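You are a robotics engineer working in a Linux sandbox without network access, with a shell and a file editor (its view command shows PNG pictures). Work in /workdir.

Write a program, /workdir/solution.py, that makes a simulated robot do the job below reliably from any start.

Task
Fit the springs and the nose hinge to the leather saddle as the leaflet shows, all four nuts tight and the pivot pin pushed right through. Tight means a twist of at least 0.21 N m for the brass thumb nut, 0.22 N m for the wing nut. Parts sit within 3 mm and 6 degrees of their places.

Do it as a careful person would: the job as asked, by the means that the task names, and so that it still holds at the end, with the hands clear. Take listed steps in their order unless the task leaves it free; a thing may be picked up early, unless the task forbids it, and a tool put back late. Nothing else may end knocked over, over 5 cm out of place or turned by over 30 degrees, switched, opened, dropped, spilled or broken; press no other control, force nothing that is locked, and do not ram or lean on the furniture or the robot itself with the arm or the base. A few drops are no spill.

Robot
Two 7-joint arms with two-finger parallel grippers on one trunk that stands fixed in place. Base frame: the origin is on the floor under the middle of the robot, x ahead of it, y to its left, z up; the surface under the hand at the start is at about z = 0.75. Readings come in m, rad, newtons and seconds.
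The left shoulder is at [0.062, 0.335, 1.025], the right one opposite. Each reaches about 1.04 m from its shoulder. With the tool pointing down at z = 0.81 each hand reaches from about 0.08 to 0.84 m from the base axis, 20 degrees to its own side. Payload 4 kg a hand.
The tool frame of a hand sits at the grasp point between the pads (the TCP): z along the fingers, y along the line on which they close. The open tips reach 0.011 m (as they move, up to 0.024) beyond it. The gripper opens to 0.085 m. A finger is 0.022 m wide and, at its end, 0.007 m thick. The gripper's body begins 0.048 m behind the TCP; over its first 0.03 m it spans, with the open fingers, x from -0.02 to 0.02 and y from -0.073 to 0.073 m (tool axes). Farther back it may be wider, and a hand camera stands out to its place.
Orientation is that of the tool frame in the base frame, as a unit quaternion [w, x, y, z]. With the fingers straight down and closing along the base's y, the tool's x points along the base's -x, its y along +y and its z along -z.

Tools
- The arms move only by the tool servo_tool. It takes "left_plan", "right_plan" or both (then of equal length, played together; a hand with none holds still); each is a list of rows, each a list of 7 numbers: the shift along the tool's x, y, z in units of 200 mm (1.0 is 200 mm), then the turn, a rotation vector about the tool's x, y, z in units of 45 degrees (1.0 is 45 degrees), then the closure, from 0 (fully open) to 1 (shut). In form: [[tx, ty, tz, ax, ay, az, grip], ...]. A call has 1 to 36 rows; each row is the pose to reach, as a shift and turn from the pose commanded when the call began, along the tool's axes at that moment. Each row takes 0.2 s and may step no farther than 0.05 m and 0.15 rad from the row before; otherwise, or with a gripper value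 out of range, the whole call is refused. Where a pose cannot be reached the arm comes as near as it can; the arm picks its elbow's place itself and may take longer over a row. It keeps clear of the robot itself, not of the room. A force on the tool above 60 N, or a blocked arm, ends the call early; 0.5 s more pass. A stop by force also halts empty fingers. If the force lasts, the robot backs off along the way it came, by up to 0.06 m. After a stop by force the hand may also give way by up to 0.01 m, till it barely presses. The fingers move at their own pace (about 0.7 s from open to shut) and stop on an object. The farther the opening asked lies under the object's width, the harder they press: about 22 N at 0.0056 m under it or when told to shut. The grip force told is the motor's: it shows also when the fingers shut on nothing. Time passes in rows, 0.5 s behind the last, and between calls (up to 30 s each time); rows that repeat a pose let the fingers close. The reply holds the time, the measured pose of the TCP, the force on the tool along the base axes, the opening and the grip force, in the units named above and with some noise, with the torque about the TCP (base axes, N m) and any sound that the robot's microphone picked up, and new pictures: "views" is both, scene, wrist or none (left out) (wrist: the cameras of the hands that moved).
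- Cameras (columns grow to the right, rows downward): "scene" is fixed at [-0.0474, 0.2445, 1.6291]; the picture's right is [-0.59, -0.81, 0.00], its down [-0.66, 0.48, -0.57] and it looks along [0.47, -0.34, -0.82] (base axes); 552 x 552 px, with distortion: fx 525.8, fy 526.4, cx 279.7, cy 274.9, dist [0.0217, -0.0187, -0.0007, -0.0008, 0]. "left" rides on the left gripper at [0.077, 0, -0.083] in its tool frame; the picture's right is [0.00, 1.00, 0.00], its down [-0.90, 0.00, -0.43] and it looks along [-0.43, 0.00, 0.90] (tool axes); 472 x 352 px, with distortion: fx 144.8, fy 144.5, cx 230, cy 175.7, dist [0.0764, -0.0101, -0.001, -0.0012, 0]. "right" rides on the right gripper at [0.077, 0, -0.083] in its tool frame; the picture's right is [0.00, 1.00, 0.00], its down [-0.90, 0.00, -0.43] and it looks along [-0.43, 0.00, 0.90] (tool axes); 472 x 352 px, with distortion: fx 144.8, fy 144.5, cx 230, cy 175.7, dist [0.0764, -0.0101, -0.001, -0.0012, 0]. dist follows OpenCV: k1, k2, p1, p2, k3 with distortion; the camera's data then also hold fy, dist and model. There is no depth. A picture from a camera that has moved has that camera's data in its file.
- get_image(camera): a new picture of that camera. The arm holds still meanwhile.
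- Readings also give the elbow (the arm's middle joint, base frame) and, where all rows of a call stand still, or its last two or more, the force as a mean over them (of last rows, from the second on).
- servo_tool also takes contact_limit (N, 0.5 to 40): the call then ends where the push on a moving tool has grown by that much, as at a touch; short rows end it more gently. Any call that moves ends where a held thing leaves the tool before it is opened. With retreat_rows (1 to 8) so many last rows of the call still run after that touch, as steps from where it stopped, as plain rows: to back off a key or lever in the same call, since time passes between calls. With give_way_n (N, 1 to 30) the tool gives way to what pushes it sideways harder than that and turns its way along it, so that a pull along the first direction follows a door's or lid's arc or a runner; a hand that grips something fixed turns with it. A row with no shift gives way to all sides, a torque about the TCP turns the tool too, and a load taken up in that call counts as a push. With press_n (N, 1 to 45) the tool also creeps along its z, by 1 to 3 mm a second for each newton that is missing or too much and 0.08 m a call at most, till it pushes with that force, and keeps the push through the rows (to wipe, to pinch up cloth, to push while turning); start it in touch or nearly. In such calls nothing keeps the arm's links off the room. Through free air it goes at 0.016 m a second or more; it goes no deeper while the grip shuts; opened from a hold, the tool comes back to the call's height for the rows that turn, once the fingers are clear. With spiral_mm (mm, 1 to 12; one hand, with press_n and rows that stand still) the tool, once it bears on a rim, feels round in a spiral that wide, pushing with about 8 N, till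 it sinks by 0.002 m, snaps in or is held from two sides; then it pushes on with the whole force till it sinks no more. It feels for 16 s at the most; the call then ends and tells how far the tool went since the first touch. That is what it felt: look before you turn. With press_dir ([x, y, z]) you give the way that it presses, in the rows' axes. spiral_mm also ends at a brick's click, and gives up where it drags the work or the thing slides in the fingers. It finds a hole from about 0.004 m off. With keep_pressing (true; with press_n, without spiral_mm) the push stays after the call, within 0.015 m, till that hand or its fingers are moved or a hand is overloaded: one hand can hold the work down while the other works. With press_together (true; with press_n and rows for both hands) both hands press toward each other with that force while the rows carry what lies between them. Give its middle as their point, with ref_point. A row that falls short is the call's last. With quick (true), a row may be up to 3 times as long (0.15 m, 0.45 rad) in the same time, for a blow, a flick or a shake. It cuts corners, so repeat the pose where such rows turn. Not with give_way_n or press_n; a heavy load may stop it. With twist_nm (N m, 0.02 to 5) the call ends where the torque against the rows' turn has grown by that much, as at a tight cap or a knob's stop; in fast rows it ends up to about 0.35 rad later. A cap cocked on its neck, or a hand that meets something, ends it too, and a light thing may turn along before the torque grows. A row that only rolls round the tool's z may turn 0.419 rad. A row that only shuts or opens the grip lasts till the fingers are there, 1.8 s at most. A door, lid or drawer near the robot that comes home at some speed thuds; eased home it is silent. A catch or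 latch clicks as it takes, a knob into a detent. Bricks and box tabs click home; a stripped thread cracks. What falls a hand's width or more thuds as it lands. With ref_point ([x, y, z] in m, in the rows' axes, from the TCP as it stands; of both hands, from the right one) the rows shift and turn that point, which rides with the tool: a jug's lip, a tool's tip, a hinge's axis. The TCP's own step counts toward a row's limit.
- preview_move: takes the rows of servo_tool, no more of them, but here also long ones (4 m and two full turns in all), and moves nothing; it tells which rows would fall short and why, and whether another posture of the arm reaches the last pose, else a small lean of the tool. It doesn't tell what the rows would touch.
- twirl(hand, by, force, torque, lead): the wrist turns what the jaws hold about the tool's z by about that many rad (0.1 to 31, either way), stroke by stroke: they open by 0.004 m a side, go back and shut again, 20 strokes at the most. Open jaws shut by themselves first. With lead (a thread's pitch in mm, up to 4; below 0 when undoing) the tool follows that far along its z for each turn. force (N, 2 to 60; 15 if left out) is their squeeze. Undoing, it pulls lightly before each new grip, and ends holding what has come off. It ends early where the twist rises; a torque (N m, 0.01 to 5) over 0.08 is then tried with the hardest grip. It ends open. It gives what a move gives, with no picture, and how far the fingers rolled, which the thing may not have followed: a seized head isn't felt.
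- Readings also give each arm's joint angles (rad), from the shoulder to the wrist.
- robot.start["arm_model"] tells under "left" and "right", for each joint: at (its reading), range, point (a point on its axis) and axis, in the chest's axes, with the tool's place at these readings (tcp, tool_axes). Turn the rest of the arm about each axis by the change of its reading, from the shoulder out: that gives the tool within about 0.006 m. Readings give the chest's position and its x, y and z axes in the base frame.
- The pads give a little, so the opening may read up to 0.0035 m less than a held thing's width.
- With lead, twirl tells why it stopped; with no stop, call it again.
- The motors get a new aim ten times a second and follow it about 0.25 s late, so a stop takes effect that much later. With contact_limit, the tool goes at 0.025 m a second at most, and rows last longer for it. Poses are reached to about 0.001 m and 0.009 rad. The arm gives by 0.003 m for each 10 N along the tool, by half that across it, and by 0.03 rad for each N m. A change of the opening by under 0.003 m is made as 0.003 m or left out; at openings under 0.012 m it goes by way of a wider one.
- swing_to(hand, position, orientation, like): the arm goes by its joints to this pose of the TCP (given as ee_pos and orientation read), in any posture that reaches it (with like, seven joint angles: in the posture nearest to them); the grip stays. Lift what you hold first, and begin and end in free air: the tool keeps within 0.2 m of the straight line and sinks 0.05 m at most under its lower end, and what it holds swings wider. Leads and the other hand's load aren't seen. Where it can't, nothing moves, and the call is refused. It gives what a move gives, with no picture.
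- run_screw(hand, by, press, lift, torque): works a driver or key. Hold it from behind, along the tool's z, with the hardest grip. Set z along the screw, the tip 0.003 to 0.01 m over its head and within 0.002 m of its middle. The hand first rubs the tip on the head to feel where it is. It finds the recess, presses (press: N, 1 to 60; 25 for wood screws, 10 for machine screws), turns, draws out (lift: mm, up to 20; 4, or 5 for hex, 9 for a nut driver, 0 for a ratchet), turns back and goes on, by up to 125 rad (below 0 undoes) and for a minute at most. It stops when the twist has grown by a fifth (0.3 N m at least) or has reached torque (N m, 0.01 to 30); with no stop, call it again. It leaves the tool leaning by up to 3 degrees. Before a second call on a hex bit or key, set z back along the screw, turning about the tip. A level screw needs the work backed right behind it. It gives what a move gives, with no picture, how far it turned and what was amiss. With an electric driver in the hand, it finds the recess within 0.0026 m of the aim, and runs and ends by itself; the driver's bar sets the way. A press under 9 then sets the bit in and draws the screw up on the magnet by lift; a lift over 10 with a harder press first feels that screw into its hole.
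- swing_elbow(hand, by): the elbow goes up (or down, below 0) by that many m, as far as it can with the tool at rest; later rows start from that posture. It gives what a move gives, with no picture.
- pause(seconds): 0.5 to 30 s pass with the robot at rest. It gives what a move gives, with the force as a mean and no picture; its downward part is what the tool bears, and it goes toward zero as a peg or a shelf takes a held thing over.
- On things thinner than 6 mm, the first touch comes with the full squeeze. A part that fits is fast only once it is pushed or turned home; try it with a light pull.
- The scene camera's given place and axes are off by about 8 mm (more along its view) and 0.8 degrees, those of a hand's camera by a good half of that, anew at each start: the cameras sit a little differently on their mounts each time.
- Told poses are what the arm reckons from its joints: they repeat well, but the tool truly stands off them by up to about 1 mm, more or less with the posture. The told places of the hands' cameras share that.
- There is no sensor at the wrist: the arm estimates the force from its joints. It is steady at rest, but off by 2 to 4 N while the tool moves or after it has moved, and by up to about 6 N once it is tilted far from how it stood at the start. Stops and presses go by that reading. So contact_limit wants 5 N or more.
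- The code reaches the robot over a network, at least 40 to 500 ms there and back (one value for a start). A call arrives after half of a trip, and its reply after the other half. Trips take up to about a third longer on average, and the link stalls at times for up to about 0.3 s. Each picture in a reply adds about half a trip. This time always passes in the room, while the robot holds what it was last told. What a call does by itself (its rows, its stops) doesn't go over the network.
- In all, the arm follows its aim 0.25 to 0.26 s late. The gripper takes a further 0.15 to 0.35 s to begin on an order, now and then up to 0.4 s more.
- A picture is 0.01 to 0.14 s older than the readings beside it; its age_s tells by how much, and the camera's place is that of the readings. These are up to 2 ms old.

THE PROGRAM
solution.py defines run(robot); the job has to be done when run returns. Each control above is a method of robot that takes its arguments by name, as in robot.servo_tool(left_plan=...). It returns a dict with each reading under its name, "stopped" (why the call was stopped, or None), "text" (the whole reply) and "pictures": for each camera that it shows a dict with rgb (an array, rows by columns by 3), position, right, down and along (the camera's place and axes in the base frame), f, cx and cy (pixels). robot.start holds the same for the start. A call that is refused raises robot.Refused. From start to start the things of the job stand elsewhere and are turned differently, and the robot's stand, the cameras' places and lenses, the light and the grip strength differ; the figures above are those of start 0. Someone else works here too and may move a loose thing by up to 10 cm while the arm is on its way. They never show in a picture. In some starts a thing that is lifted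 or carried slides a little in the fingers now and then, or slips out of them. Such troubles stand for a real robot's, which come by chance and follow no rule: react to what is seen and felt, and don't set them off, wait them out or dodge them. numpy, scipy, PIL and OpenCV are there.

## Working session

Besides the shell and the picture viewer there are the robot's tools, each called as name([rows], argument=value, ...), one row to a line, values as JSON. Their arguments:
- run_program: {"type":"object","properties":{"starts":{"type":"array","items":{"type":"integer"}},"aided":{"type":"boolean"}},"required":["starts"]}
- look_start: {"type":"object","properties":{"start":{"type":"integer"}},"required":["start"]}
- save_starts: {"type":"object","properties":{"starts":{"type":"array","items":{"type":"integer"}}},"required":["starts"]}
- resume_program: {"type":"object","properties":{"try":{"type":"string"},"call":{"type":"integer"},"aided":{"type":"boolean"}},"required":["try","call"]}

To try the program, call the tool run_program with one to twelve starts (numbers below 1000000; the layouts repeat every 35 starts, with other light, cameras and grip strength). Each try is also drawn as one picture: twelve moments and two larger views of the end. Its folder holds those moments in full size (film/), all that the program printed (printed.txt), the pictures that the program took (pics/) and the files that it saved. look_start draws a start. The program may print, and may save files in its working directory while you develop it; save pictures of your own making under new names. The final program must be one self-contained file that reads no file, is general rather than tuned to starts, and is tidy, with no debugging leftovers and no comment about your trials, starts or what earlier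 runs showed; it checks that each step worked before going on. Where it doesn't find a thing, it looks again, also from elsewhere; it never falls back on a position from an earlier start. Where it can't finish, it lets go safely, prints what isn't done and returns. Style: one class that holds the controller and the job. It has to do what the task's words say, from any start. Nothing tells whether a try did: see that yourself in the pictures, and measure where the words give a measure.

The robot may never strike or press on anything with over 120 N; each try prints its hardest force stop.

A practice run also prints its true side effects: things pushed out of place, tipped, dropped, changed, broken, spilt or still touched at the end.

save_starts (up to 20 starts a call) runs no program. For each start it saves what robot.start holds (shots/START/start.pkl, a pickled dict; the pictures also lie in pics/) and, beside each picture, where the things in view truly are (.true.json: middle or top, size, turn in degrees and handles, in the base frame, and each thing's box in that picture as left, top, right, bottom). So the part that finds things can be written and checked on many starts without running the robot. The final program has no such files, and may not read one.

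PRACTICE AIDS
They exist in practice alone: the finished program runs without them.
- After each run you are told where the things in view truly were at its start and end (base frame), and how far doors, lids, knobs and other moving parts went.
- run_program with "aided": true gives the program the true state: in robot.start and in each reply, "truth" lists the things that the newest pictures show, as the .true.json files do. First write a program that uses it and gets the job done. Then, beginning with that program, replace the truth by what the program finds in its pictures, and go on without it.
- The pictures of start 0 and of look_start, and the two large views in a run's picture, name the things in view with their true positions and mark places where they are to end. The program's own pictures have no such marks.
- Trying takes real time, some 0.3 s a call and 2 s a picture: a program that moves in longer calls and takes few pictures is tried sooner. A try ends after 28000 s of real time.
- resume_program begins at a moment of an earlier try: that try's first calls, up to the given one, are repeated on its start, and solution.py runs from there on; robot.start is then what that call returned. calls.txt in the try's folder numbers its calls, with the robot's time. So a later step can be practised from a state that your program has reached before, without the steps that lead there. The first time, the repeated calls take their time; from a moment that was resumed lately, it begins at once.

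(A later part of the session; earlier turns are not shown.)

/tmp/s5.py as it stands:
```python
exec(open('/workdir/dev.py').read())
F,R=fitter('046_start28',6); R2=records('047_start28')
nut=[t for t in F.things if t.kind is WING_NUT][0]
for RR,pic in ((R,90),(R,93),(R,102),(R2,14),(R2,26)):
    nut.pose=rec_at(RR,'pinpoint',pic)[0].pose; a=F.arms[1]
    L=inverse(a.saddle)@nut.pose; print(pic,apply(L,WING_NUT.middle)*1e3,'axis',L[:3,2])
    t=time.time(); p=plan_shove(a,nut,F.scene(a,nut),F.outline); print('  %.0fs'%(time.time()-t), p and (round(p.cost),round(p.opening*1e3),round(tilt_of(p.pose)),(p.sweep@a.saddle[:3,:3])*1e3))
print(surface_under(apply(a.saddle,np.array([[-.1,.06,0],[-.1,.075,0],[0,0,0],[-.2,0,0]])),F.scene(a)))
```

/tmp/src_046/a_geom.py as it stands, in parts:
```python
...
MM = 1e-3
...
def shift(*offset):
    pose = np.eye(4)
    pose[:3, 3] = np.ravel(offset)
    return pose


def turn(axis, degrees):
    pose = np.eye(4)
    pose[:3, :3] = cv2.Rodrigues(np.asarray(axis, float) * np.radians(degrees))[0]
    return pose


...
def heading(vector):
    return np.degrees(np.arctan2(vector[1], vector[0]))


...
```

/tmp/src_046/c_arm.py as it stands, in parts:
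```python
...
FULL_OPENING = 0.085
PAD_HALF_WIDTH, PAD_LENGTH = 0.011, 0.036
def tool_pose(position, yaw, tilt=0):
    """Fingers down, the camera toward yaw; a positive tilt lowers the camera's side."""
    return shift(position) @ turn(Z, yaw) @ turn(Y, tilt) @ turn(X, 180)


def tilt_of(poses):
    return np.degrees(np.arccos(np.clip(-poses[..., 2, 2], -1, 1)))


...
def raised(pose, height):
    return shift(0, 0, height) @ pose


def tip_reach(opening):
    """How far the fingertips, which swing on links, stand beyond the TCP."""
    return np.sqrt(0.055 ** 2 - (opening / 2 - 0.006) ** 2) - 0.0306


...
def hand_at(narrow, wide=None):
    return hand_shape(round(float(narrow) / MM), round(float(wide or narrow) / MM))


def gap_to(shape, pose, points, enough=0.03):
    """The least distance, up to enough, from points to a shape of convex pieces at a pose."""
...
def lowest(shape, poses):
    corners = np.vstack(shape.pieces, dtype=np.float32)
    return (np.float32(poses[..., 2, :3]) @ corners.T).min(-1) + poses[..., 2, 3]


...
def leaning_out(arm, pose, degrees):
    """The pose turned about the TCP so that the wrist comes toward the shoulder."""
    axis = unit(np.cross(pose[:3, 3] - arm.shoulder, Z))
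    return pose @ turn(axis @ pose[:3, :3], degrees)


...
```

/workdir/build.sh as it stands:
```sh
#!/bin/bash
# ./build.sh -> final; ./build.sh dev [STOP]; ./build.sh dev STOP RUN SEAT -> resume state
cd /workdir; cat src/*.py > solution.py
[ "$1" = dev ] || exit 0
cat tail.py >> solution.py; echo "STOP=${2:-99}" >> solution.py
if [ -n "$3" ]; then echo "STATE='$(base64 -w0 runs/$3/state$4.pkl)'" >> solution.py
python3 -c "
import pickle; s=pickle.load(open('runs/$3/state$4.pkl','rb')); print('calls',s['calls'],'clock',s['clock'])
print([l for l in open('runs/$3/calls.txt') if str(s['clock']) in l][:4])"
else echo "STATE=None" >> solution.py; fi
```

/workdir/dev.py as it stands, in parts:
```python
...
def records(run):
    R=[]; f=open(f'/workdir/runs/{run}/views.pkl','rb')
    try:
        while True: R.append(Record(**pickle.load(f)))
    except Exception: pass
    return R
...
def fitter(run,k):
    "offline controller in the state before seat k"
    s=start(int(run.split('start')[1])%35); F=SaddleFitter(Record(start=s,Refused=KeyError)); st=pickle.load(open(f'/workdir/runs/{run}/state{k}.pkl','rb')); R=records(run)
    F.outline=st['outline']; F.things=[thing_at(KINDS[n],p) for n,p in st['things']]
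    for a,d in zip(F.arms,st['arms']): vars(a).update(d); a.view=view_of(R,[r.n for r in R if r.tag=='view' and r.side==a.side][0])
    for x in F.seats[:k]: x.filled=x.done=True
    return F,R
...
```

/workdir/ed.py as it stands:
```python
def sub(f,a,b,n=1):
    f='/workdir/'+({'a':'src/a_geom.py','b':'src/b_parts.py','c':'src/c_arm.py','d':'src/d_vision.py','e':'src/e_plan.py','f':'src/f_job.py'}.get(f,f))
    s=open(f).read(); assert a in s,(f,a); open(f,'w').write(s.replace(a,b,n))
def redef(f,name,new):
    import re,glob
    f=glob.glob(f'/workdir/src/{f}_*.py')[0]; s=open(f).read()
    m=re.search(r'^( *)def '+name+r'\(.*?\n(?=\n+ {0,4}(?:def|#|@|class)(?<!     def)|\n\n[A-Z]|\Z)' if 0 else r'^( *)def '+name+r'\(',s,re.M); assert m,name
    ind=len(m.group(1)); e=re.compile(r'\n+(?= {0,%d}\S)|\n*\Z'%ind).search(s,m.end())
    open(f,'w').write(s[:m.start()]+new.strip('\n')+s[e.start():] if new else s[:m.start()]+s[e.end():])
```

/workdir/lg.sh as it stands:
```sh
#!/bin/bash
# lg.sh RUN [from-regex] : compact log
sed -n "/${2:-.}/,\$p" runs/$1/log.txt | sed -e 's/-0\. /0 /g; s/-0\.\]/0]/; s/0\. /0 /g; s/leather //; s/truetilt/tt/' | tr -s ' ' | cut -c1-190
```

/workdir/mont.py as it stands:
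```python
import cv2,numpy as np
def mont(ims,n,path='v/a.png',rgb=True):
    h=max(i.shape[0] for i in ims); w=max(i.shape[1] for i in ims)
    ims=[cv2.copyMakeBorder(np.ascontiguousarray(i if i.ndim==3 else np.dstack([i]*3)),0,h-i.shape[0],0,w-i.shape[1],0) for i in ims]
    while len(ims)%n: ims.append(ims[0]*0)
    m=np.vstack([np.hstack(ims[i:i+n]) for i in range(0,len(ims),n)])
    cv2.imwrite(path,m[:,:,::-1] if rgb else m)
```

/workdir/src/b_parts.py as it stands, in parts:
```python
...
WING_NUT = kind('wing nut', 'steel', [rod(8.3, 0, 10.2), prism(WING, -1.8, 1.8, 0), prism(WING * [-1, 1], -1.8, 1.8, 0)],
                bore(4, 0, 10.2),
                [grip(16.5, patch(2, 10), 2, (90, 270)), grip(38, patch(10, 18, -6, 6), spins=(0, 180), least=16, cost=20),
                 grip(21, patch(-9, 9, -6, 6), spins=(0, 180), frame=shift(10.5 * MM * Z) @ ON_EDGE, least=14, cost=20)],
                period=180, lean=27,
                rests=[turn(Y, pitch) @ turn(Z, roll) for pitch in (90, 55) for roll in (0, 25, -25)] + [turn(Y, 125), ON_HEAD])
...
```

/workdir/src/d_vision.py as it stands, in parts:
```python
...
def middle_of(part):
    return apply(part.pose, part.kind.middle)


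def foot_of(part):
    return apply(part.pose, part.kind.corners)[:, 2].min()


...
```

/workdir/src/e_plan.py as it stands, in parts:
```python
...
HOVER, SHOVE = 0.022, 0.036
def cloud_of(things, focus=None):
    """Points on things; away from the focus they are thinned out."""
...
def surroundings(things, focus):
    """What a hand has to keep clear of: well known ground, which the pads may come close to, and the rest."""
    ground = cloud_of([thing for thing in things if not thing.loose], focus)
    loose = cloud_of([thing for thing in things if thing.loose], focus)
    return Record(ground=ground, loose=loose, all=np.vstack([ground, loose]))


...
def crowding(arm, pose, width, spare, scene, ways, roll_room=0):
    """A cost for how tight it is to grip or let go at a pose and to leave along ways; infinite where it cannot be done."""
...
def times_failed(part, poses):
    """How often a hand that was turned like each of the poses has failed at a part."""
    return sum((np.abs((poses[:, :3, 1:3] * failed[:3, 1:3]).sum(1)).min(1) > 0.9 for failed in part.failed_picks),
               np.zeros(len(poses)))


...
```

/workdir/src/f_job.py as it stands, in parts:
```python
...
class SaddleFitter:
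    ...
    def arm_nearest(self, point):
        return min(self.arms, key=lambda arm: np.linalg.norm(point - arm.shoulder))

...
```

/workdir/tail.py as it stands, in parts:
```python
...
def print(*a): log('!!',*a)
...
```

```bash
cd /workdir; cat > e1.py <<'E'
from ed import *
redef('e','plan_shove','''def shoving_poses(arm, part, skin, way):
    """Costs, tool poses and openings with which fingertips stand shut behind a part, or astride it."""
    middle, across, shut = middle_of(part), np.cross(Z, way), hand_at(0)
    behind, astride = ((middle - skin) @ way).max() + 6 * MM, 2 * np.abs((skin - middle) @ across).max() + 8 * MM
    for height, yaw, rake, lean in itertools.product((2, 6, 12), range(0, 360, 90), (0, 20, 45), (0, 10, 20)):
        if foot_of(part) + (height + 2) * MM > skin[:, 2].max():
            break
        tips = shift(middle) @ turn(across, rake) @ tool_pose(0 * Z, heading(way) + yaw)
        over = leaning_out(arm, tips, lean) @ shift(-tip_reach(0) * Z)
        over = raised(over, foot_of(part) + height * MM - lowest(shut.pads, over))
        cost = height + 0.5 * lean + 0.2 * rake + 25 * times_failed(part, over[None])[0]
        if rake < 45:
            poses = (shift(-back * way) @ over for back in itertools.count(behind, 2 * MM))
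            yield cost, next(pose for pose in poses if gap_to(shut.pads, pose, skin, 5 * MM) > 3.5 * MM), 0
        if yaw % 180 == lean == 0 and astride < FULL_OPENING:
            for shy in (0, 6, 12):
                yield cost + 1.5 * shy, shift((shy * MM + PAD_HALF_WIDTH * over[:3, 2] @ way) * way) @ over, astride


def plan_shove(arm, part, others, outline):
    """The best way to push or tug a part into the open; None if there is none."""
    skin, scene = cloud_of([part], middle_of(part))[1:], surroundings(others, middle_of(part))
    options = [(cost - 2 * room / MM, pose, opening, (SHOVE + (0 if opening else 5 * MM)) * way)
               for way, room in open_ways(part, scene, outline) for cost, pose, opening in shoving_poses(arm, part, skin, way)]
    best = Record(cost=np.inf)
    for cost, pose, opening, sweep in sorted(options, key=first):
        if cost < best.cost - 10:
            cost += crowding(arm, pose, 0, opening, scene, [-0.06 * pose[:3, 2], sweep, sweep + 0.03 * Z])
            if cost < best.cost:
                best = Record(cost=cost, pose=pose, opening=opening, sweep=sweep)
    return best if best.cost < np.inf else None
''')
E
python3 e1.py; python3 /tmp/s5.py; cat > /tmp/s8.py <<'E'
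exec(open('/workdir/dev.py').read())
F,R=fitter('034_start22',6); R2=records('038_start22')
nut=[t for t in F.things if t.kind is WING_NUT][0]; nut.pose=[r for r in R2 if r.tag=='pinpoint' and r.score>.3][0].pose; a=F.arm_nearest(middle_of(nut))
t=time.time(); p=plan_shove(a,nut,F.scene(a,nut),F.outline); print(middle_of(nut),'  %.0fs'%(time.time()-t), p and (round(p.cost),round(p.opening*1e3),round(tilt_of(p.pose)),(p.sweep@a.saddle[:3,:3])*1e3))
E
python3 /tmp/s8.py;  ./build.sh dev 7 046_start28 6
```

```text
90 [-112.4   -93.2     7.63] axis [-0.12  0.82 -0.55]
  1s (-46, 42, 20, array([-25.39, -25.52,   0.  ]))
93 [-142.21  -67.73    6.67] axis [-0.16  0.81 -0.56]
  1s (-72, 48, 20, array([ -9.23, -34.8 ,   0.  ]))
102 [-124.68  -79.15    8.3 ] axis [-0.46  0.89  0.  ]
  1s (-63, 44, 20, array([-17.92, -31.22,   0.  ]))
14 [-162.65  -55.27    7.79] axis [ 0.02  0.84 -0.55]
  1s (-50, 48, 20, array([ -9.23, -34.8 ,   0.  ]))
26 [-181.93  -43.46    8.25] axis [ 0.58  0.8  -0.13]
  3s None
[0.8  0.75 0.8  0.8 ]
[ 0.55 -0.38  0.76]   1s (-83, 47, 20, array([-34.79,   9.24,   0.  ]))
calls 364 clock 788.5
['364 788.5 s servo_tool\n']
```

resume_program(try="046_start28", call=477, aided=true)

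```text
start 28: the program ran to its end; ended at 1688 s after 305 calls; force stops 1, the hardest at 60 N; side effects: none; picture: runs/048_start28/film.png
truly, at the start (base frame, m): coil spring middle [0.648, 0.12, 0.769], turned 11.0 degrees; spring cup middle [0.386, 0.332, 0.767], turned -31.0 degrees; thick leather washer middle [0.44, 0.27, 0.77], turned -90.0 degrees; coil spring middle [0.657, 0.213, 0.784], turned 90.0 degrees; spring cup middle [0.652, 0.461, 0.757], turned -78.0 degrees; thick leather washer middle [0.44, 0.205, 0.77], turned -90.0 degrees; spring cross bar middle [0.374, -0.42, 0.774], turned 101.0 degrees; thick leather washer middle [0.375, 0.27, 0.77], turned -90.0 degrees; hinge spacer middle [0.543, 0.174, 0.765], turned -118.0 degrees; thick leather washer middle [0.375, 0.205, 0.77], turned -90.0 degrees; hinge spacer middle [0.309, 0.188, 0.755], turned 124.0 degrees; nose hinge middle [0.454, -0.325, 0.782], turned -115.0 degrees; pivot block middle [0.56, -0.411, 0.787], turned -26.0 degrees; pivot pin middle [0.599, -0.332, 0.78], turned -115.0 degrees; brass thumb nut middle [0.575, 0.347, 0.767], turned -90.0 degrees; brass thumb nut middle [0.507, 0.347, 0.767], turned -90.0 degrees
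truly, at the end (base frame, m): coil spring middle [0.648, 0.12, 0.769], turned 11.0 degrees; spring cup middle [0.386, 0.332, 0.767], turned -31.0 degrees; thick leather washer middle [0.44, 0.27, 0.77], turned -90.0 degrees; coil spring middle [0.657, 0.213, 0.784], turned 90.0 degrees; spring cup middle [0.652, 0.461, 0.757], turned -78.0 degrees; spring cross bar middle [0.375, -0.422, 0.774], turned 99.0 degrees; thick leather washer middle [0.375, 0.27, 0.77], turned -90.0 degrees; nose hinge middle [0.421, -0.019, 0.827], turned -92.0 degrees; pivot block middle [0.563, -0.423, 0.787], turned -28.0 degrees; pivot pin middle [0.606, -0.346, 0.78], turned -115.0 degrees; brass thumb nut middle [0.575, 0.347, 0.767], turned -90.0 degrees; brass thumb nut middle [0.507, 0.347, 0.767], turned -90.0 degrees; wing nut middle [0.475, -0.019, 0.828], turned 135.0 degrees; wing nut middle [0.419, -0.019, 0.828], turned 24.0 degrees; leather saddle middle [0.481, -0.019, 0.824], turned -90.0 degrees; peg board middle [0.475, 0.275, 0.76], turned -90.0 degrees
```

```bash
cd /workdir; ./lg.sh 048_start28 | grep -v "saddle" | cut -c1-120 | head -50
```

```text
2 0 survey 18 [array([554.7, -19.3]), array([553.3, -21. ])] real 1
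2 0 SEAT 6 wing nut on the rear nose stud real 1
3 1017 !! wing nut on the rear nose stud: the right hand did not get where it was sent.
13 1030 pinpoint wing nut 0.05 [ 497.9 -233.7 768.3] tilt 90 roll 0 pic 5
13 1030 !! wing nut on the rear nose stud: the wing nut is no longer where it was.
32 1061 pinpoint wing nut 0.41 [409.8 -90.9 758.2] tilt 123 roll 1 err[-1.2 -0.9 1.2] tt 122 pic 11
32 1061 !! SHOVE wing nut
37 1077 push shove short 6.2 calls 3 [-2.1 -1.6 1. ]
38 1078 !! wing nut on the rear nose stud: the fingers met something beside the wing nut.
48 1094 pinpoint wing nut 0.44 [409.4 -90.6 758.1] tilt 122 roll -4 err[-1.6 -0.6 1.1] tt 122 pic 14
48 1094 !! SHOVE wing nut
52 1118 push shove short -0.4 calls 1 [ 1.1 -0.1 1. ]
55 1122 stop servo_tool stopped in row 4 (right hand): the held thing left the tool; the commanded pose is now the measu
57 1131 push shove short -0.0 calls 3 [ 1.5 -0.9 0.5]
69 1154 pinpoint wing nut 0.08 [ 408.2 -101.2 756.7] tilt 129 roll -1 err[ -2.8 -18.2 -1.3] tt 118 pic 17
69 1154 !! wing nut on the rear nose stud: the wing nut is no longer where it was.
88 1182 pinpoint wing nut 0.41 [409.2 -83.7 758.1] tilt 120 roll 5 err[-1.8 -0.7 0.1] tt 118 pic 23
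88 1182 !! SHOVE wing nut
94 1204 push shove short 6.7 calls 3 [-0.5 -4.1 0.8]
95 1206 !! wing nut on the rear nose stud: the fingers met something beside the wing nut.
105 1224 pinpoint wing nut 0.38 [409. -83.1 758.7] tilt 119 roll -3 err[-2. -0.1 0.7] tt 119 pic 26
105 1224 !! SHOVE wing nut
109 1245 push shove short -0.3 calls 1 [-0.5 -0.6 0.6]
113 1251 stop servo_tool stopped in row 4 (right hand): the held thing left the tool; the commanded pose is now the meas
115 1260 push shove short 0.4 calls 4 [2. 0.4 0.3]
127 1278 pinpoint wing nut 0.12 [410.2 -94.9 760.5] tilt 0 roll -0 err[ 0.2 -12.9 2.5] tt 118 pic 29
127 1278 !! wing nut on the rear nose stud: the wing nut is no longer where it was.
146 1307 pinpoint wing nut 0.38 [408.1 -82.7 758.5] tilt 120 roll 3 err[-1.9 -0.7 0.5] tt 118 pic 35
146 1307 !! SHOVE wing nut
150 1325 push shove short -0.7 calls 1 [-0.1 -0.3 -0.4]
151 1327 stop servo_tool stopped in row 1 (right hand): the force on the tool passed its limit at 60 N (the readings are
153 1336 push shove short 0.7 calls 1 [-2.1 -0.3 0.2]
165 1356 pinpoint wing nut 0.17 [401.6 -92.3 759.6] tilt 61 roll 0 err[-11.4 -8.3 1.6] tt 90 pic 38
165 1356 !! wing nut on the rear nose stud: the wing nut is no longer where it was.
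184 1386 pinpoint wing nut 0.46 [411. -84.7 758.6] tilt 91 roll 21 err[-2. -0.7 0.6] tt 90 pic 44
184 1386 !! SHOVE wing nut
188 1401 push shove short 0.6 calls 2 [-1.8 -1.8 0.1]
191 1412 push shove short 0.2 calls 1 [ 0.6 -0.9 -0.1]
204 1440 pinpoint wing nut 0.43 [ 404.5 -117. 758.1] tilt 87 roll 17 err[-0.5 2. 0.1] tt 90 pic 47
204 1440 plan wing nut left down [ 509.8 -257.7 763.8] 27 tilt 3/63 cost 100 spare 7 fall 0 w38
211 1464 push take short -0.5 calls 1 [-1. -1.4 1.1]
213 1469 push take short 3.7 calls 2 [-1. -0.4 3.3]
215 1472 stop servo_tool stopped in row 1 (left hand): the held thing left the tool; the commanded pose is now the measu
217 1475 !! wing nut on the rear nose stud: the fingers did not close properly on the wing nut.
229 1506 pinpoint wing nut 0.47 [ 415.9 -138.5 760.5] tilt 0 roll -0 err[-2.1 -0.5 -0.5] tt 0 pic 51
229 1506 plan wing nut right seat tilt 0/0 cost 19 spare 14 fall 0 w16
234 1522 push take short -0.2 calls 1 [-0.6 -0.8 0.6]
236 1525 held 16.7 40.8
240 1531 inhand [ 0.5 0.1 -0.6 0.3] pic 53
243 1536 push peck short 7.5 calls 2 [-1.1 -0.6 1.2]
```

```bash
cd /workdir; ./build.sh dev 99; tail -3 solution.py; du -sh runs; df -h . | tail -1
```

```text
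    log('END',f'real {time.time()-DEV.t0:.0f}')
STOP=99
STATE=None
5.8G	runs
/dev/vda        252G  7.4G   74G  10% /
```

run_program(starts=[127,128,134,135,136,137,138,139,115,110,119,123], aided=true)

```text
start 127: the program ran to its end; ended at 2675 s after 1086 calls; force stops 0; side effects: none; picture: runs/049_start127/film.png
truly, at the start (base frame, m): coil spring middle [0.739, 0.044, 0.794], turned 120.0 degrees; spring cup middle [0.642, 0.0, 0.762], turned -95.0 degrees; thick leather washer middle [0.572, 0.11, 0.77], turned -87.0 degrees; coil spring middle [0.87, 0.118, 0.784], turned 12.0 degrees; spring cup middle [0.662, 0.283, 0.757], turned -3.0 degrees; thick leather washer middle [0.575, 0.045, 0.77], turned -87.0 degrees; spring cross bar middle [0.661, -0.656, 0.771], turned -44.0 degrees; thick leather washer middle [0.507, 0.107, 0.77], turned -87.0 degrees; hinge spacer middle [0.445, -0.068, 0.755], turned -134.0 degrees; thick leather washer middle [0.51, 0.042, 0.77], turned -87.0 degrees; hinge spacer middle [0.807, 0.121, 0.755], turned 47.0 degrees; nose hinge middle [0.635, -0.49, 0.782], turned -106.0 degrees; pivot block middle [0.464, -0.437, 0.777], turned -58.0 degrees; pivot pin middle [0.779, -0.475, 0.78], turned -106.0 degrees; brass thumb nut middle [0.703, 0.194, 0.767], turned -87.0 degrees; brass thumb nut middle [0.635, 0.19, 0.767], turned -87.0 degrees
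truly, at the end (base frame, m): coil spring middle [0.704, -0.094, 0.833], turned -25.0 degrees; spring cup middle [0.703, -0.245, 0.87], turned -37.0 degrees; thick leather washer middle [0.572, 0.11, 0.77], turned -87.0 degrees; coil spring middle [0.704, -0.245, 0.833], turned 52.0 degrees; spring cup middle [0.705, -0.095, 0.87], turned -1.0 degrees; thick leather washer middle [0.626, -0.168, 0.799], turned 129.0 degrees; spring cross bar middle [0.661, -0.656, 0.771], turned -44.0 degrees; thick leather washer middle [0.507, 0.107, 0.77], turned -87.0 degrees; hinge spacer middle [0.626, -0.169, 0.807], turned -133.0 degrees; thick leather washer middle [0.571, -0.168, 0.799], turned -82.0 degrees; hinge spacer middle [0.571, -0.168, 0.807], turned 44.0 degrees; nose hinge middle [0.571, -0.168, 0.827], turned -91.0 degrees; pivot block middle [0.516, -0.166, 0.844], turned -92.0 degrees; pivot pin middle [0.516, -0.172, 0.828], turned -92.0 degrees; brass thumb nut middle [0.703, 0.194, 0.767], turned -87.0 degrees; brass thumb nut middle [0.635, 0.19, 0.767], turned -87.0 degrees

start 128: the program ran to its end; ended at 2375 s after 1087 calls; force stops 0; side effects: none; picture: runs/049_start128/film.png
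truly, at the start (base frame, m): coil spring middle [0.78, 0.008, 0.784], turned -74.0 degrees; spring cup middle [0.404, 0.244, 0.757], turned -159.0 degrees; thick leather washer middle [0.54, 0.17, 0.77], turned -90.0 degrees; coil spring middle [0.675, 0.125, 0.794], turned 32.0 degrees; spring cup middle [0.763, 0.097, 0.757], turned -173.0 degrees; thick leather washer middle [0.54, 0.105, 0.77], turned -90.0 degrees; spring cross bar middle [0.614, -0.583, 0.773], turned -3.0 degrees; thick leather washer middle [0.475, 0.17, 0.77], turned -90.0 degrees; hinge spacer middle [0.424, 0.072, 0.755], turned -22.0 degrees; thick leather washer middle [0.475, 0.105, 0.77], turned -90.0 degrees; hinge spacer middle [0.463, 0.331, 0.755], turned -30.0 degrees; nose hinge middle [0.563, -0.474, 0.782], turned -77.0 degrees; pivot block middle [0.673, -0.282, 0.777], turned 109.0 degrees; pivot pin middle [0.682, -0.391, 0.78], turned -77.0 degrees; brass thumb nut middle [0.725, 0.235, 0.761], turned -97.0 degrees; brass thumb nut middle [0.559, 0.219, 0.767], turned 38.0 degrees
truly, at the end (base frame, m): spring cup middle [0.654, -0.044, 0.868], turned -91.0 degrees; coil spring middle [0.655, -0.044, 0.833], turned -81.0 degrees; thick leather washer middle [0.575, -0.119, 0.799], turned -87.0 degrees; spring cross bar middle [0.654, -0.119, 0.897], turned -90.0 degrees; thick leather washer middle [0.52, -0.118, 0.799], turned -129.0 degrees; nose hinge middle [0.521, -0.118, 0.827], turned -92.0 degrees; pivot block middle [0.465, -0.117, 0.844], turned 89.0 degrees; pivot pin middle [0.465, -0.122, 0.828], turned -91.0 degrees; brass thumb nut middle [0.654, -0.044, 0.894], turned -4.0 degrees; brass thumb nut middle [0.653, -0.194, 0.894], turned -177.0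 degrees; wing nut middle [0.575, -0.119, 0.828], turned -22.0 degrees; wing nut middle [0.519, -0.118, 0.828], turned -76.0 degrees; rib board middle [0.595, -0.456, 0.765], turned -77.0 degrees

start 134: the program ran to its end; ended at 2357 s after 1084 calls; force stops 0; side effects: none; picture: runs/049_start134/film.png
truly, at the start (base frame, m): coil spring middle [0.632, 0.103, 0.794], turned -35.0 degrees; spring cup middle [0.547, 0.166, 0.767], turned 32.0 degrees; thick leather washer middle [0.48, 0.152, 0.77], turned -92.0 degrees; coil spring middle [0.789, 0.19, 0.784], turned 60.0 degrees; spring cup middle [0.527, 0.358, 0.757], turned -12.0 degrees; thick leather washer middle [0.478, 0.087, 0.77], turned -92.0 degrees; spring cross bar middle [0.563, -0.586, 0.772], turned -68.0 degrees; thick leather washer middle [0.415, 0.154, 0.77], turned -92.0 degrees; hinge spacer middle [0.451, 0.353, 0.755], turned -179.0 degrees; thick leather washer middle [0.413, 0.089, 0.77], turned -92.0 degrees; hinge spacer middle [0.437, 0.255, 0.765], turned 45.0 degrees; nose hinge middle [0.448, -0.503, 0.774], turned 32.0 degrees; pivot block middle [0.757, -0.358, 0.777], turned -105.0 degrees; pivot pin middle [0.625, -0.371, 0.78], turned -90.0 degrees; brass thumb nut middle [0.617, 0.225, 0.767], turned -92.0 degrees; brass thumb nut middle [0.549, 0.227, 0.767], turned -92.0 degrees
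truly, at the end (base frame, m): coil spring middle [0.605, -0.195, 0.833], turned 29.0 degrees; spring cup middle [0.604, -0.195, 0.868], turned -9.0 degrees; coil spring middle [0.606, -0.045, 0.833], turned 59.0 degrees; spring cup middle [0.606, -0.045, 0.868], turned -18.0 degrees; thick leather washer middle [0.526, -0.119, 0.799], turned -119.0 degrees; spring cross bar middle [0.605, -0.12, 0.897], turned -90.0 degrees; thick leather washer middle [0.471, -0.118, 0.799], turned -52.0 degrees; nose hinge middle [0.472, -0.119, 0.827], turned -91.0 degrees; pivot block middle [0.416, -0.118, 0.844], turned -91.0 degrees; pivot pin middle [0.416, -0.124, 0.828], turned -92.0 degrees; brass thumb nut middle [0.604, -0.195, 0.894], turned -124.0 degrees; brass thumb nut middle [0.605, -0.045, 0.894], turned 3.0 degrees; wing nut middle [0.527, -0.119, 0.828], turned 160.0 degrees; wing nut middle [0.471, -0.119, 0.828], turned -84.0 degrees; rib board middle [0.524, -0.415, 0.765], turned -90.0 degrees

start 135: the program ran to its end; ended at 1945 s after 942 calls; force stops 0; side effects: none; picture: runs/049_start135/film.png
truly, at the start (base frame, m): coil spring middle [0.578, 0.206, 0.794], turned 154.0 degrees; spring cup middle [0.374, 0.521, 0.757], turned 29.0 degrees; thick leather washer middle [0.417, 0.298, 0.77], turned -89.0 degrees; coil spring middle [0.576, 0.28, 0.794], turned 76.0 degrees; spring cup middle [0.689, 0.294, 0.757], turned -74.0 degrees; thick leather washer middle [0.418, 0.233, 0.77], turned -89.0 degrees; spring cross bar middle [0.466, -0.413, 0.766], turned -168.0 degrees; thick leather washer middle [0.352, 0.296, 0.77], turned -89.0 degrees; hinge spacer middle [0.663, 0.409, 0.755], turned -167.0 degrees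; thick leather washer middle [0.353, 0.231, 0.77], turned -89.0 degrees; hinge spacer middle [0.308, 0.068, 0.755], turned -152.0 degrees; nose hinge middle [0.444, -0.268, 0.782], turned -88.0 degrees; pivot block middle [0.356, -0.222, 0.787], turned -105.0 degrees; pivot pin middle [0.577, -0.21, 0.78], turned -88.0 degrees; brass thumb nut middle [0.55, 0.378, 0.767], turned -89.0 degrees; brass thumb nut middle [0.482, 0.376, 0.767], turned -89.0 degrees
truly, at the end (base frame, m): coil spring middle [0.554, -0.046, 0.833], turned 146.0 degrees; spring cup middle [0.554, 0.104, 0.868], turned 19.0 degrees; coil spring middle [0.554, 0.105, 0.833], turned 52.0 degrees; spring cup middle [0.554, -0.046, 0.868], turned -75.0 degrees; thick leather washer middle [0.477, 0.03, 0.799], turned -55.0 degrees; spring cross bar middle [0.555, 0.029, 0.897], turned -90.0 degrees; thick leather washer middle [0.421, 0.03, 0.799], turned -36.0 degrees; nose hinge middle [0.422, 0.03, 0.827], turned -91.0 degrees; pivot block middle [0.366, 0.032, 0.844], turned 89.0 degrees; pivot pin middle [0.366, 0.026, 0.828], turned -92.0 degrees; brass thumb nut middle [0.554, -0.045, 0.894], turned -146.0 degrees; brass thumb nut middle [0.555, 0.105, 0.894], turned 166.0 degrees; wing nut middle [0.476, 0.03, 0.828], turned 5.0 degrees; wing nut middle [0.42, 0.03, 0.828], turned -8.0 degrees; peg board middle [0.452, 0.304, 0.76], turned -89.0 degrees; rib board middle [0.478, -0.257, 0.765], turned -88.0 degrees

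start 136: the program ran to its end; ended at 1852 s after 853 calls; force stops 0; side effects: none; picture: runs/049_start136/film.png
truly, at the start (base frame, m): coil spring middle [0.708, 0.153, 0.768], turned 86.0 degrees; spring cup middle [0.347, 0.145, 0.757], turned 1.0 degrees; thick leather washer middle [0.49, 0.22, 0.77], turned -90.0 degrees; coil spring middle [0.643, 0.227, 0.794], turned 43.0 degrees; spring cup middle [0.727, 0.089, 0.757], turned 78.0 degrees; thick leather washer middle [0.49, 0.155, 0.77], turned -90.0 degrees; spring cross bar middle [0.544, -0.424, 0.784], turned -4.0 degrees; thick leather washer middle [0.425, 0.22, 0.77], turned -90.0 degrees; hinge spacer middle [0.588, 0.351, 0.758], turned 174.0 degrees; thick leather washer middle [0.425, 0.155, 0.77], turned -90.0 degrees; hinge spacer middle [0.786, 0.314, 0.755], turned -130.0 degrees; nose hinge middle [0.504, -0.357, 0.782], turned -94.0 degrees; pivot block middle [0.595, -0.542, 0.777], turned 12.0 degrees; pivot pin middle [0.642, -0.311, 0.78], turned -94.0 degrees; brass thumb nut middle [0.709, 0.312, 0.757], turned -52.0 degrees; brass thumb nut middle [0.513, 0.299, 0.767], turned -73.0 degrees
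truly, at the end (base frame, m): coil spring middle [0.605, -0.146, 0.833], turned 135.0 degrees; spring cup middle [0.606, 0.004, 0.868], turned -1.0 degrees; coil spring middle [0.606, 0.003, 0.833], turned 45.0 degrees; spring cup middle [0.604, -0.146, 0.868], turned 35.0 degrees; thick leather washer middle [0.527, -0.07, 0.799], turned -83.0 degrees; spring cross bar middle [0.606, -0.07, 0.897], turned -90.0 degrees; thick leather washer middle [0.472, -0.07, 0.799], turned -14.0 degrees; nose hinge middle [0.472, -0.071, 0.827], turned -90.0 degrees; pivot block middle [0.417, -0.07, 0.844], turned 90.0 degrees; pivot pin middle [0.417, -0.075, 0.828], turned -90.0 degrees; brass thumb nut middle [0.606, 0.004, 0.894], turned 171.0 degrees; brass thumb nut middle [0.605, -0.146, 0.894], turned -166.0 degrees; wing nut middle [0.527, -0.07, 0.828], turned -23.0 degrees; wing nut middle [0.471, -0.07, 0.828], turned 14.0 degrees; rib board middle [0.539, -0.349, 0.765], turned -94.0 degrees

start 137: the program ran to its end; ended at 3235 s after 1166 calls; force stops 0; side effects: none; picture: runs/049_start137/film.png
truly, at the start (base frame, m): coil spring middle [0.695, 0.213, 0.794], turned 33.0 degrees; spring cup middle [0.501, 0.459, 0.757], turned 30.0 degrees; thick leather washer middle [0.54, 0.27, 0.77], turned -90.0 degrees; coil spring middle [0.762, 0.27, 0.784], turned -84.0 degrees; spring cup middle [0.407, 0.159, 0.757], turned 128.0 degrees; thick leather washer middle [0.54, 0.205, 0.77], turned -90.0 degrees; spring cross bar middle [0.545, -0.478, 0.766], turned 5.0 degrees; thick leather washer middle [0.475, 0.27, 0.77], turned -90.0 degrees; hinge spacer middle [0.588, 0.141, 0.755], turned 73.0 degrees; thick leather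 washer middle [0.475, 0.205, 0.77], turned -90.0 degrees; hinge spacer middle [0.619, 0.456, 0.755], turned -97.0 degrees; nose hinge middle [0.604, -0.321, 0.782], turned -81.0 degrees; pivot block middle [0.436, -0.184, 0.763], turned -53.0 degrees; pivot pin middle [0.729, -0.247, 0.78], turned -81.0 degrees; brass thumb nut middle [0.745, 0.349, 0.757], turned 173.0 degrees; brass thumb nut middle [0.607, 0.347, 0.767], turned -90.0 degrees
truly, at the end (base frame, m): coil spring middle [0.652, -0.094, 0.833], turned -36.0 degrees; spring cup middle [0.654, 0.055, 0.868], turned 23.0 degrees; coil spring middle [0.653, 0.054, 0.833], turned -88.0 degrees; spring cup middle [0.653, -0.094, 0.868], turned 180.0 degrees; thick leather washer middle [0.575, -0.019, 0.799], turned -93.0 degrees; spring cross bar middle [0.653, -0.02, 0.897], turned 90.0 degrees; thick leather washer middle [0.52, -0.019, 0.799], turned -83.0 degrees; nose hinge middle [0.521, -0.019, 0.827], turned -92.0 degrees; pivot block middle [0.466, -0.017, 0.844], turned 88.0 degrees; pivot pin middle [0.465, -0.022, 0.828], turned -91.0 degrees; brass thumb nut middle [0.654, 0.055, 0.894], turned -171.0 degrees; brass thumb nut middle [0.653, -0.095, 0.894], turned 51.0 degrees; wing nut middle [0.575, -0.019, 0.828], turned -12.0 degrees; wing nut middle [0.519, -0.019, 0.828], turned 46.0 degrees

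start 138: the program ran to its end; ended at 2574 s after 1004 calls; force stops 0; side effects: none; picture: runs/049_start138/film.png
truly, at the start (base frame, m): coil spring middle [0.668, 0.163, 0.784], turned 177.0 degrees; spring cup middle [0.548, 0.241, 0.767], turned 57.0 degrees; thick leather washer middle [0.44, 0.22, 0.77], turned -90.0 degrees; coil spring middle [0.67, 0.248, 0.784], turned -163.0 degrees; spring cup middle [0.307, 0.277, 0.757], turned -90.0 degrees; thick leather washer middle [0.44, 0.155, 0.77], turned -90.0 degrees; spring cross bar middle [0.495, -0.54, 0.766], turned -169.0 degrees; thick leather washer middle [0.375, 0.22, 0.77], turned -90.0 degrees; hinge spacer middle [0.656, 0.102, 0.755], turned -17.0 degrees; thick leather washer middle [0.375, 0.155, 0.77], turned -90.0 degrees; hinge spacer middle [0.498, 0.406, 0.755], turned -94.0 degrees; nose hinge middle [0.484, -0.414, 0.782], turned -78.0 degrees; pivot block middle [0.308, -0.283, 0.777], turned 161.0 degrees; pivot pin middle [0.605, -0.333, 0.78], turned -78.0 degrees; brass thumb nut middle [0.575, 0.297, 0.767], turned -90.0 degrees; brass thumb nut middle [0.507, 0.297, 0.767], turned -90.0 degrees
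truly, at the end (base frame, m): coil spring middle [0.555, 0.005, 0.833], turned 24.0 degrees; spring cup middle [0.555, -0.146, 0.868], turned 58.0 degrees; coil spring middle [0.554, -0.146, 0.833], turned -173.0 degrees; spring cup middle [0.555, 0.005, 0.868], turned -91.0 degrees; thick leather washer middle [0.477, -0.071, 0.799], turned -161.0 degrees; spring cross bar middle [0.555, -0.071, 0.897], turned -90.0 degrees; thick leather washer middle [0.42, -0.071, 0.799], turned -85.0 degrees; nose hinge middle [0.422, -0.072, 0.827], turned -90.0 degrees; pivot block middle [0.366, -0.071, 0.844], turned 90.0 degrees; pivot pin middle [0.366, -0.077, 0.828], turned -90.0 degrees; brass thumb nut middle [0.554, -0.146, 0.894], turned 56.0 degrees; brass thumb nut middle [0.554, 0.004, 0.894], turned -156.0 degrees; wing nut middle [0.476, -0.071, 0.828], turned 126.0 degrees; wing nut middle [0.42, -0.071, 0.828], turned 12.0 degrees; rib board middle [0.515, -0.397, 0.765], turned -78.0 degrees

start 139: the program ran to its end; ended at 3823 s after 1497 calls; force stops 0; side effects: none; picture: runs/049_start139/film.png
truly, at the start (base frame, m): coil spring middle [0.718, 0.204, 0.784], turned 66.0 degrees; spring cup middle [0.363, 0.334, 0.757], turned -21.0 degrees; thick leather washer middle [0.49, 0.32, 0.77], turned -90.0 degrees; coil spring middle [0.713, 0.282, 0.784], turned 48.0 degrees; spring cup middle [0.392, 0.476, 0.757], turned 108.0 degrees; thick leather washer middle [0.49, 0.255, 0.77], turned -90.0 degrees; spring cross bar middle [0.695, -0.326, 0.78], turned -180.0 degrees; thick leather washer middle [0.425, 0.32, 0.77], turned -90.0 degrees; hinge spacer middle [0.77, 0.345, 0.755], turned -149.0 degrees;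 thick leather washer middle [0.425, 0.255, 0.77], turned -90.0 degrees; hinge spacer middle [0.482, 0.447, 0.758], turned 176.0 degrees; nose hinge middle [0.549, -0.257, 0.782], turned -88.0 degrees; pivot block middle [0.536, -0.449, 0.777], turned 63.0 degrees; pivot pin middle [0.682, -0.199, 0.78], turned -88.0 degrees; brass thumb nut middle [0.625, 0.397, 0.767], turned -90.0 degrees; brass thumb nut middle [0.557, 0.397, 0.767], turned -90.0 degrees
truly, at the end (base frame, m): coil spring middle [0.605, -0.045, 0.833], turned 63.0 degrees; spring cup middle [0.605, -0.045, 0.868], turned -14.0 degrees; thick leather washer middle [0.49, 0.32, 0.77], turned -90.0 degrees; coil spring middle [0.606, 0.104, 0.833], turned 42.0 degrees; spring cup middle [0.606, 0.105, 0.868], turned 111.0 degrees; thick leather washer middle [0.527, 0.031, 0.799], turned -84.0 degrees; spring cross bar middle [0.695, -0.326, 0.78], turned -180.0 degrees; thick leather washer middle [0.425, 0.32, 0.77], turned -90.0 degrees; thick leather washer middle [0.472, 0.031, 0.799], turned -137.0 degrees; nose hinge middle [0.472, 0.031, 0.827], turned -91.0 degrees; pivot block middle [0.417, 0.033, 0.844], turned 91.0 degrees; pivot pin middle [0.417, 0.026, 0.829], turned -92.0 degrees; brass thumb nut middle [0.625, 0.397, 0.767], turned -90.0 degrees; brass thumb nut middle [0.557, 0.397, 0.767], turned -90.0 degrees; wing nut middle [0.527, 0.031, 0.828], turned -68.0 degrees; wing nut middle [0.471, 0.031, 0.828], turned 18.0 degrees

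start 115: the program ran to its end; ended at 2406 s after 926 calls; force stops 0; side effects: none; picture: runs/049_start115/film.png
truly, at the start (base frame, m): coil spring middle [0.789, 0.132, 0.784], turned -74.0 degrees; spring cup middle [0.743, 0.335, 0.757], turned -168.0 degrees; thick leather washer middle [0.521, 0.149, 0.77], turned -93.0 degrees; coil spring middle [0.749, 0.213, 0.784], turned 67.0 degrees; spring cup middle [0.41, 0.213, 0.762], turned 65.0 degrees; thick leather washer middle [0.517, 0.084, 0.77], turned -93.0 degrees; spring cross bar middle [0.602, -0.577, 0.772], turned -129.0 degrees; thick leather washer middle [0.456, 0.153, 0.77], turned -93.0 degrees; hinge spacer middle [0.617, 0.297, 0.755], turned -1.0 degrees; thick leather washer middle [0.453, 0.088, 0.77], turned -93.0 degrees; hinge spacer middle [0.704, 0.262, 0.758], turned -179.0 degrees; nose hinge middle [0.514, -0.422, 0.782], turned -87.0 degrees; pivot block middle [0.769, -0.231, 0.777], turned 116.0 degrees; pivot pin middle [0.646, -0.361, 0.78], turned -87.0 degrees; brass thumb nut middle [0.66, 0.218, 0.767], turned -93.0 degrees; brass thumb nut middle [0.592, 0.222, 0.767], turned -93.0 degrees
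truly, at the end (base frame, m): coil spring middle [0.652, -0.195, 0.833], turned -53.0 degrees; spring cup middle [0.655, -0.045, 0.868], turned 157.0 degrees; coil spring middle [0.655, -0.045, 0.833], turned 68.0 degrees; spring cup middle [0.653, -0.195, 0.868], turned 135.0 degrees; thick leather washer middle [0.576, -0.118, 0.799], turned -92.0 degrees; spring cross bar middle [0.655, -0.12, 0.897], turned -91.0 degrees; thick leather washer middle [0.655, -0.045, 0.878], turned -83.0 degrees; thick leather washer middle [0.52, -0.117, 0.799], turned -112.0 degrees; nose hinge middle [0.522, -0.118, 0.827], turned -91.0 degrees; pivot block middle [0.466, -0.116, 0.844], turned -91.0 degrees; pivot pin middle [0.466, -0.122, 0.828], turned -91.0 degrees; brass thumb nut middle [0.653, -0.195, 0.894], turned 86.0 degrees; brass thumb nut middle [0.655, -0.045, 0.894], turned -114.0 degrees; wing nut middle [0.576, -0.119, 0.828], turned 123.0 degrees; wing nut middle [0.52, -0.118, 0.828], turned -162.0 degrees; rib board middle [0.548, -0.412, 0.765], turned -87.0 degrees

start 110: the program ran to its end; ended at 4279 s after 1728 calls; force stops 0; side effects: none; picture: runs/049_start110/film.png
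truly, at the start (base frame, m): coil spring middle [0.625, 0.155, 0.794], turned -90.0 degrees; spring cup middle [0.359, 0.318, 0.757], turned -97.0 degrees; thick leather washer middle [0.49, 0.22, 0.77], turned -90.0 degrees; coil spring middle [0.825, 0.113, 0.784], turned -99.0 degrees; spring cup middle [0.763, 0.087, 0.757], turned -87.0 degrees; thick leather washer middle [0.49, 0.155, 0.77], turned -90.0 degrees; spring cross bar middle [0.594, -0.517, 0.766], turned -3.0 degrees; thick leather washer middle [0.425, 0.22, 0.77], turned -90.0 degrees; hinge spacer middle [0.626, 0.346, 0.758], turned 1.0 degrees; thick leather washer middle [0.425, 0.155, 0.77], turned -90.0 degrees; hinge spacer middle [0.674, 0.208, 0.758], turned 87.0 degrees; nose hinge middle [0.469, -0.408, 0.782], turned 74.0 degrees; pivot block middle [0.585, -0.233, 0.777], turned 38.0 degrees; pivot pin middle [0.647, -0.325, 0.78], turned -90.0 degrees; brass thumb nut middle [0.625, 0.297, 0.767], turned -90.0 degrees; brass thumb nut middle [0.557, 0.297, 0.767], turned -90.0 degrees
truly, at the end (base frame, m): coil spring middle [0.602, -0.145, 0.833], turned 0.0 degrees; spring cup middle [0.359, 0.318, 0.757], turned -97.0 degrees; thick leather washer middle [0.49, 0.22, 0.77], turned -90.0 degrees; coil spring middle [0.865, 0.033, 0.771], turned -154.0 degrees; spring cup middle [0.763, 0.087, 0.757], turned -87.0 degrees; thick leather washer middle [0.526, -0.068, 0.799], turned -84.0 degrees; spring cross bar middle [0.594, -0.517, 0.766], turned -3.0 degrees; thick leather washer middle [0.425, 0.22, 0.77], turned -90.0 degrees; hinge spacer middle [0.471, -0.068, 0.807], turned -114.0 degrees; thick leather washer middle [0.471, -0.068, 0.799], turned 171.0 degrees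; hinge spacer middle [0.527, -0.068, 0.807], turned -79.0 degrees; nose hinge middle [0.471, -0.068, 0.827], turned -92.0 degrees; pivot block middle [0.415, -0.065, 0.844], turned 89.0 degrees; pivot pin middle [0.416, -0.071, 0.828], turned -92.0 degrees; brass thumb nut middle [0.625, 0.297, 0.767], turned -90.0 degrees; brass thumb nut middle [0.557, 0.297, 0.767], turned -90.0 degrees

start 119: the program ran to its end; ended at 2787 s after 1117 calls; force stops 0; side effects: seat wing0 on the floor; picture: runs/049_start119/film.png
truly, at the start (base frame, m): coil spring middle [0.709, 0.121, 0.784], turned 161.0 degrees; spring cup middle [0.476, 0.331, 0.757], turned 106.0 degrees; thick leather washer middle [0.49, 0.17, 0.77], turned -90.0 degrees; coil spring middle [0.652, 0.181, 0.794], turned 5.0 degrees; spring cup middle [0.367, 0.218, 0.758], turned 178.0 degrees; thick leather washer middle [0.49, 0.105, 0.77], turned -90.0 degrees; spring cross bar middle [0.63, -0.539, 0.776], turned -78.0 degrees; thick leather washer middle [0.425, 0.17, 0.77], turned -90.0 degrees; hinge spacer middle [0.355, 0.145, 0.755], turned -153.0 degrees; thick leather washer middle [0.425, 0.105, 0.77], turned -90.0 degrees; hinge spacer middle [0.593, 0.342, 0.755], turned 54.0 degrees; nose hinge middle [0.49, -0.432, 0.782], turned -92.0 degrees; pivot block middle [0.84, -0.338, 0.777], turned 131.0 degrees; pivot pin middle [0.626, -0.382, 0.78], turned -92.0 degrees; brass thumb nut middle [0.625, 0.247, 0.767], turned -90.0 degrees; brass thumb nut middle [0.557, 0.247, 0.767], turned -90.0 degrees
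truly, at the end (base frame, m): coil spring middle [0.699, 0.095, 0.769], turned -90.0 degrees; spring cup middle [0.476, 0.331, 0.757], turned 106.0 degrees; thick leather washer middle [0.49, 0.17, 0.77], turned -90.0 degrees; coil spring middle [0.652, 0.181, 0.794], turned 5.0 degrees; spring cup middle [0.367, 0.218, 0.758], turned 178.0 degrees; thick leather washer middle [0.526, -0.119, 0.799], turned -81.0 degrees; spring cross bar middle [0.63, -0.539, 0.776], turned -78.0 degrees; thick leather washer middle [0.425, 0.17, 0.77], turned -90.0 degrees; thick leather washer middle [0.47, -0.119, 0.799], turned -112.0 degrees; nose hinge middle [0.471, -0.12, 0.827], turned -91.0 degrees; pivot block middle [0.84, -0.338, 0.777], turned 131.0 degrees; pivot pin middle [0.626, -0.382, 0.78], turned -92.0 degrees; brass thumb nut middle [0.625, 0.247, 0.767], turned -90.0 degrees; brass thumb nut middle [0.557, 0.247, 0.767], turned -90.0 degrees; wing nut middle [0.556, -0.272, 0.02], turned -154.0 degrees; wing nut middle [0.47, -0.119, 0.828], turned 25.0 degrees

start 123: the program ran to its end; ended at 2703 s after 1143 calls; force stops 0; side effects: none; picture: runs/049_start123/film.png
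truly, at the start (base frame, m): coil spring middle [0.646, 0.027, 0.794], turned -44.0 degrees; spring cup middle [0.468, 0.204, 0.767], turned 35.0 degrees; thick leather washer middle [0.49, 0.12, 0.77], turned -90.0 degrees; coil spring middle [0.745, 0.171, 0.784], turned -9.0 degrees; spring cup middle [0.687, 0.269, 0.757], turned -138.0 degrees; thick leather washer middle [0.49, 0.055, 0.77], turned -90.0 degrees; spring cross bar middle [0.707, -0.424, 0.766], turned -100.0 degrees; thick leather washer middle [0.425, 0.12, 0.77], turned -90.0 degrees; hinge spacer middle [0.47, -0.007, 0.755], turned 166.0 degrees; thick leather washer middle [0.425, 0.055, 0.77], turned -90.0 degrees; hinge spacer middle [0.688, 0.095, 0.755], turned 113.0 degrees; nose hinge middle [0.47, -0.513, 0.782], turned -85.0 degrees; pivot block middle [0.394, -0.344, 0.762], turned 169.0 degrees; pivot pin middle [0.599, -0.447, 0.78], turned -85.0 degrees; brass thumb nut middle [0.625, 0.197, 0.767], turned -90.0 degrees; brass thumb nut middle [0.557, 0.197, 0.767], turned -90.0 degrees
truly, at the end (base frame, m): coil spring middle [0.604, -0.245, 0.833], turned -124.0 degrees; spring cup middle [0.604, -0.245, 0.868], turned 75.0 degrees; coil spring middle [0.607, -0.095, 0.833], turned -14.0 degrees; spring cup middle [0.606, -0.095, 0.868], turned -138.0 degrees; thick leather washer middle [0.528, -0.168, 0.799], turned -96.0 degrees; spring cross bar middle [0.606, -0.17, 0.897], turned -91.0 degrees; thick leather washer middle [0.472, -0.168, 0.799], turned -44.0 degrees; nose hinge middle [0.473, -0.168, 0.827], turned -92.0 degrees; pivot block middle [0.418, -0.165, 0.844], turned 88.0 degrees; pivot pin middle [0.417, -0.171, 0.828], turned -92.0 degrees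; brass thumb nut middle [0.604, -0.245, 0.894], turned 105.0 degrees; brass thumb nut middle [0.607, -0.095, 0.894], turned -102.0 degrees; wing nut middle [0.527, -0.169, 0.828], turned 171.0 degrees; wing nut middle [0.471, -0.168, 0.828], turned -69.0 degrees; rib board middle [0.503, -0.5, 0.765], turned -85.0 degrees
```

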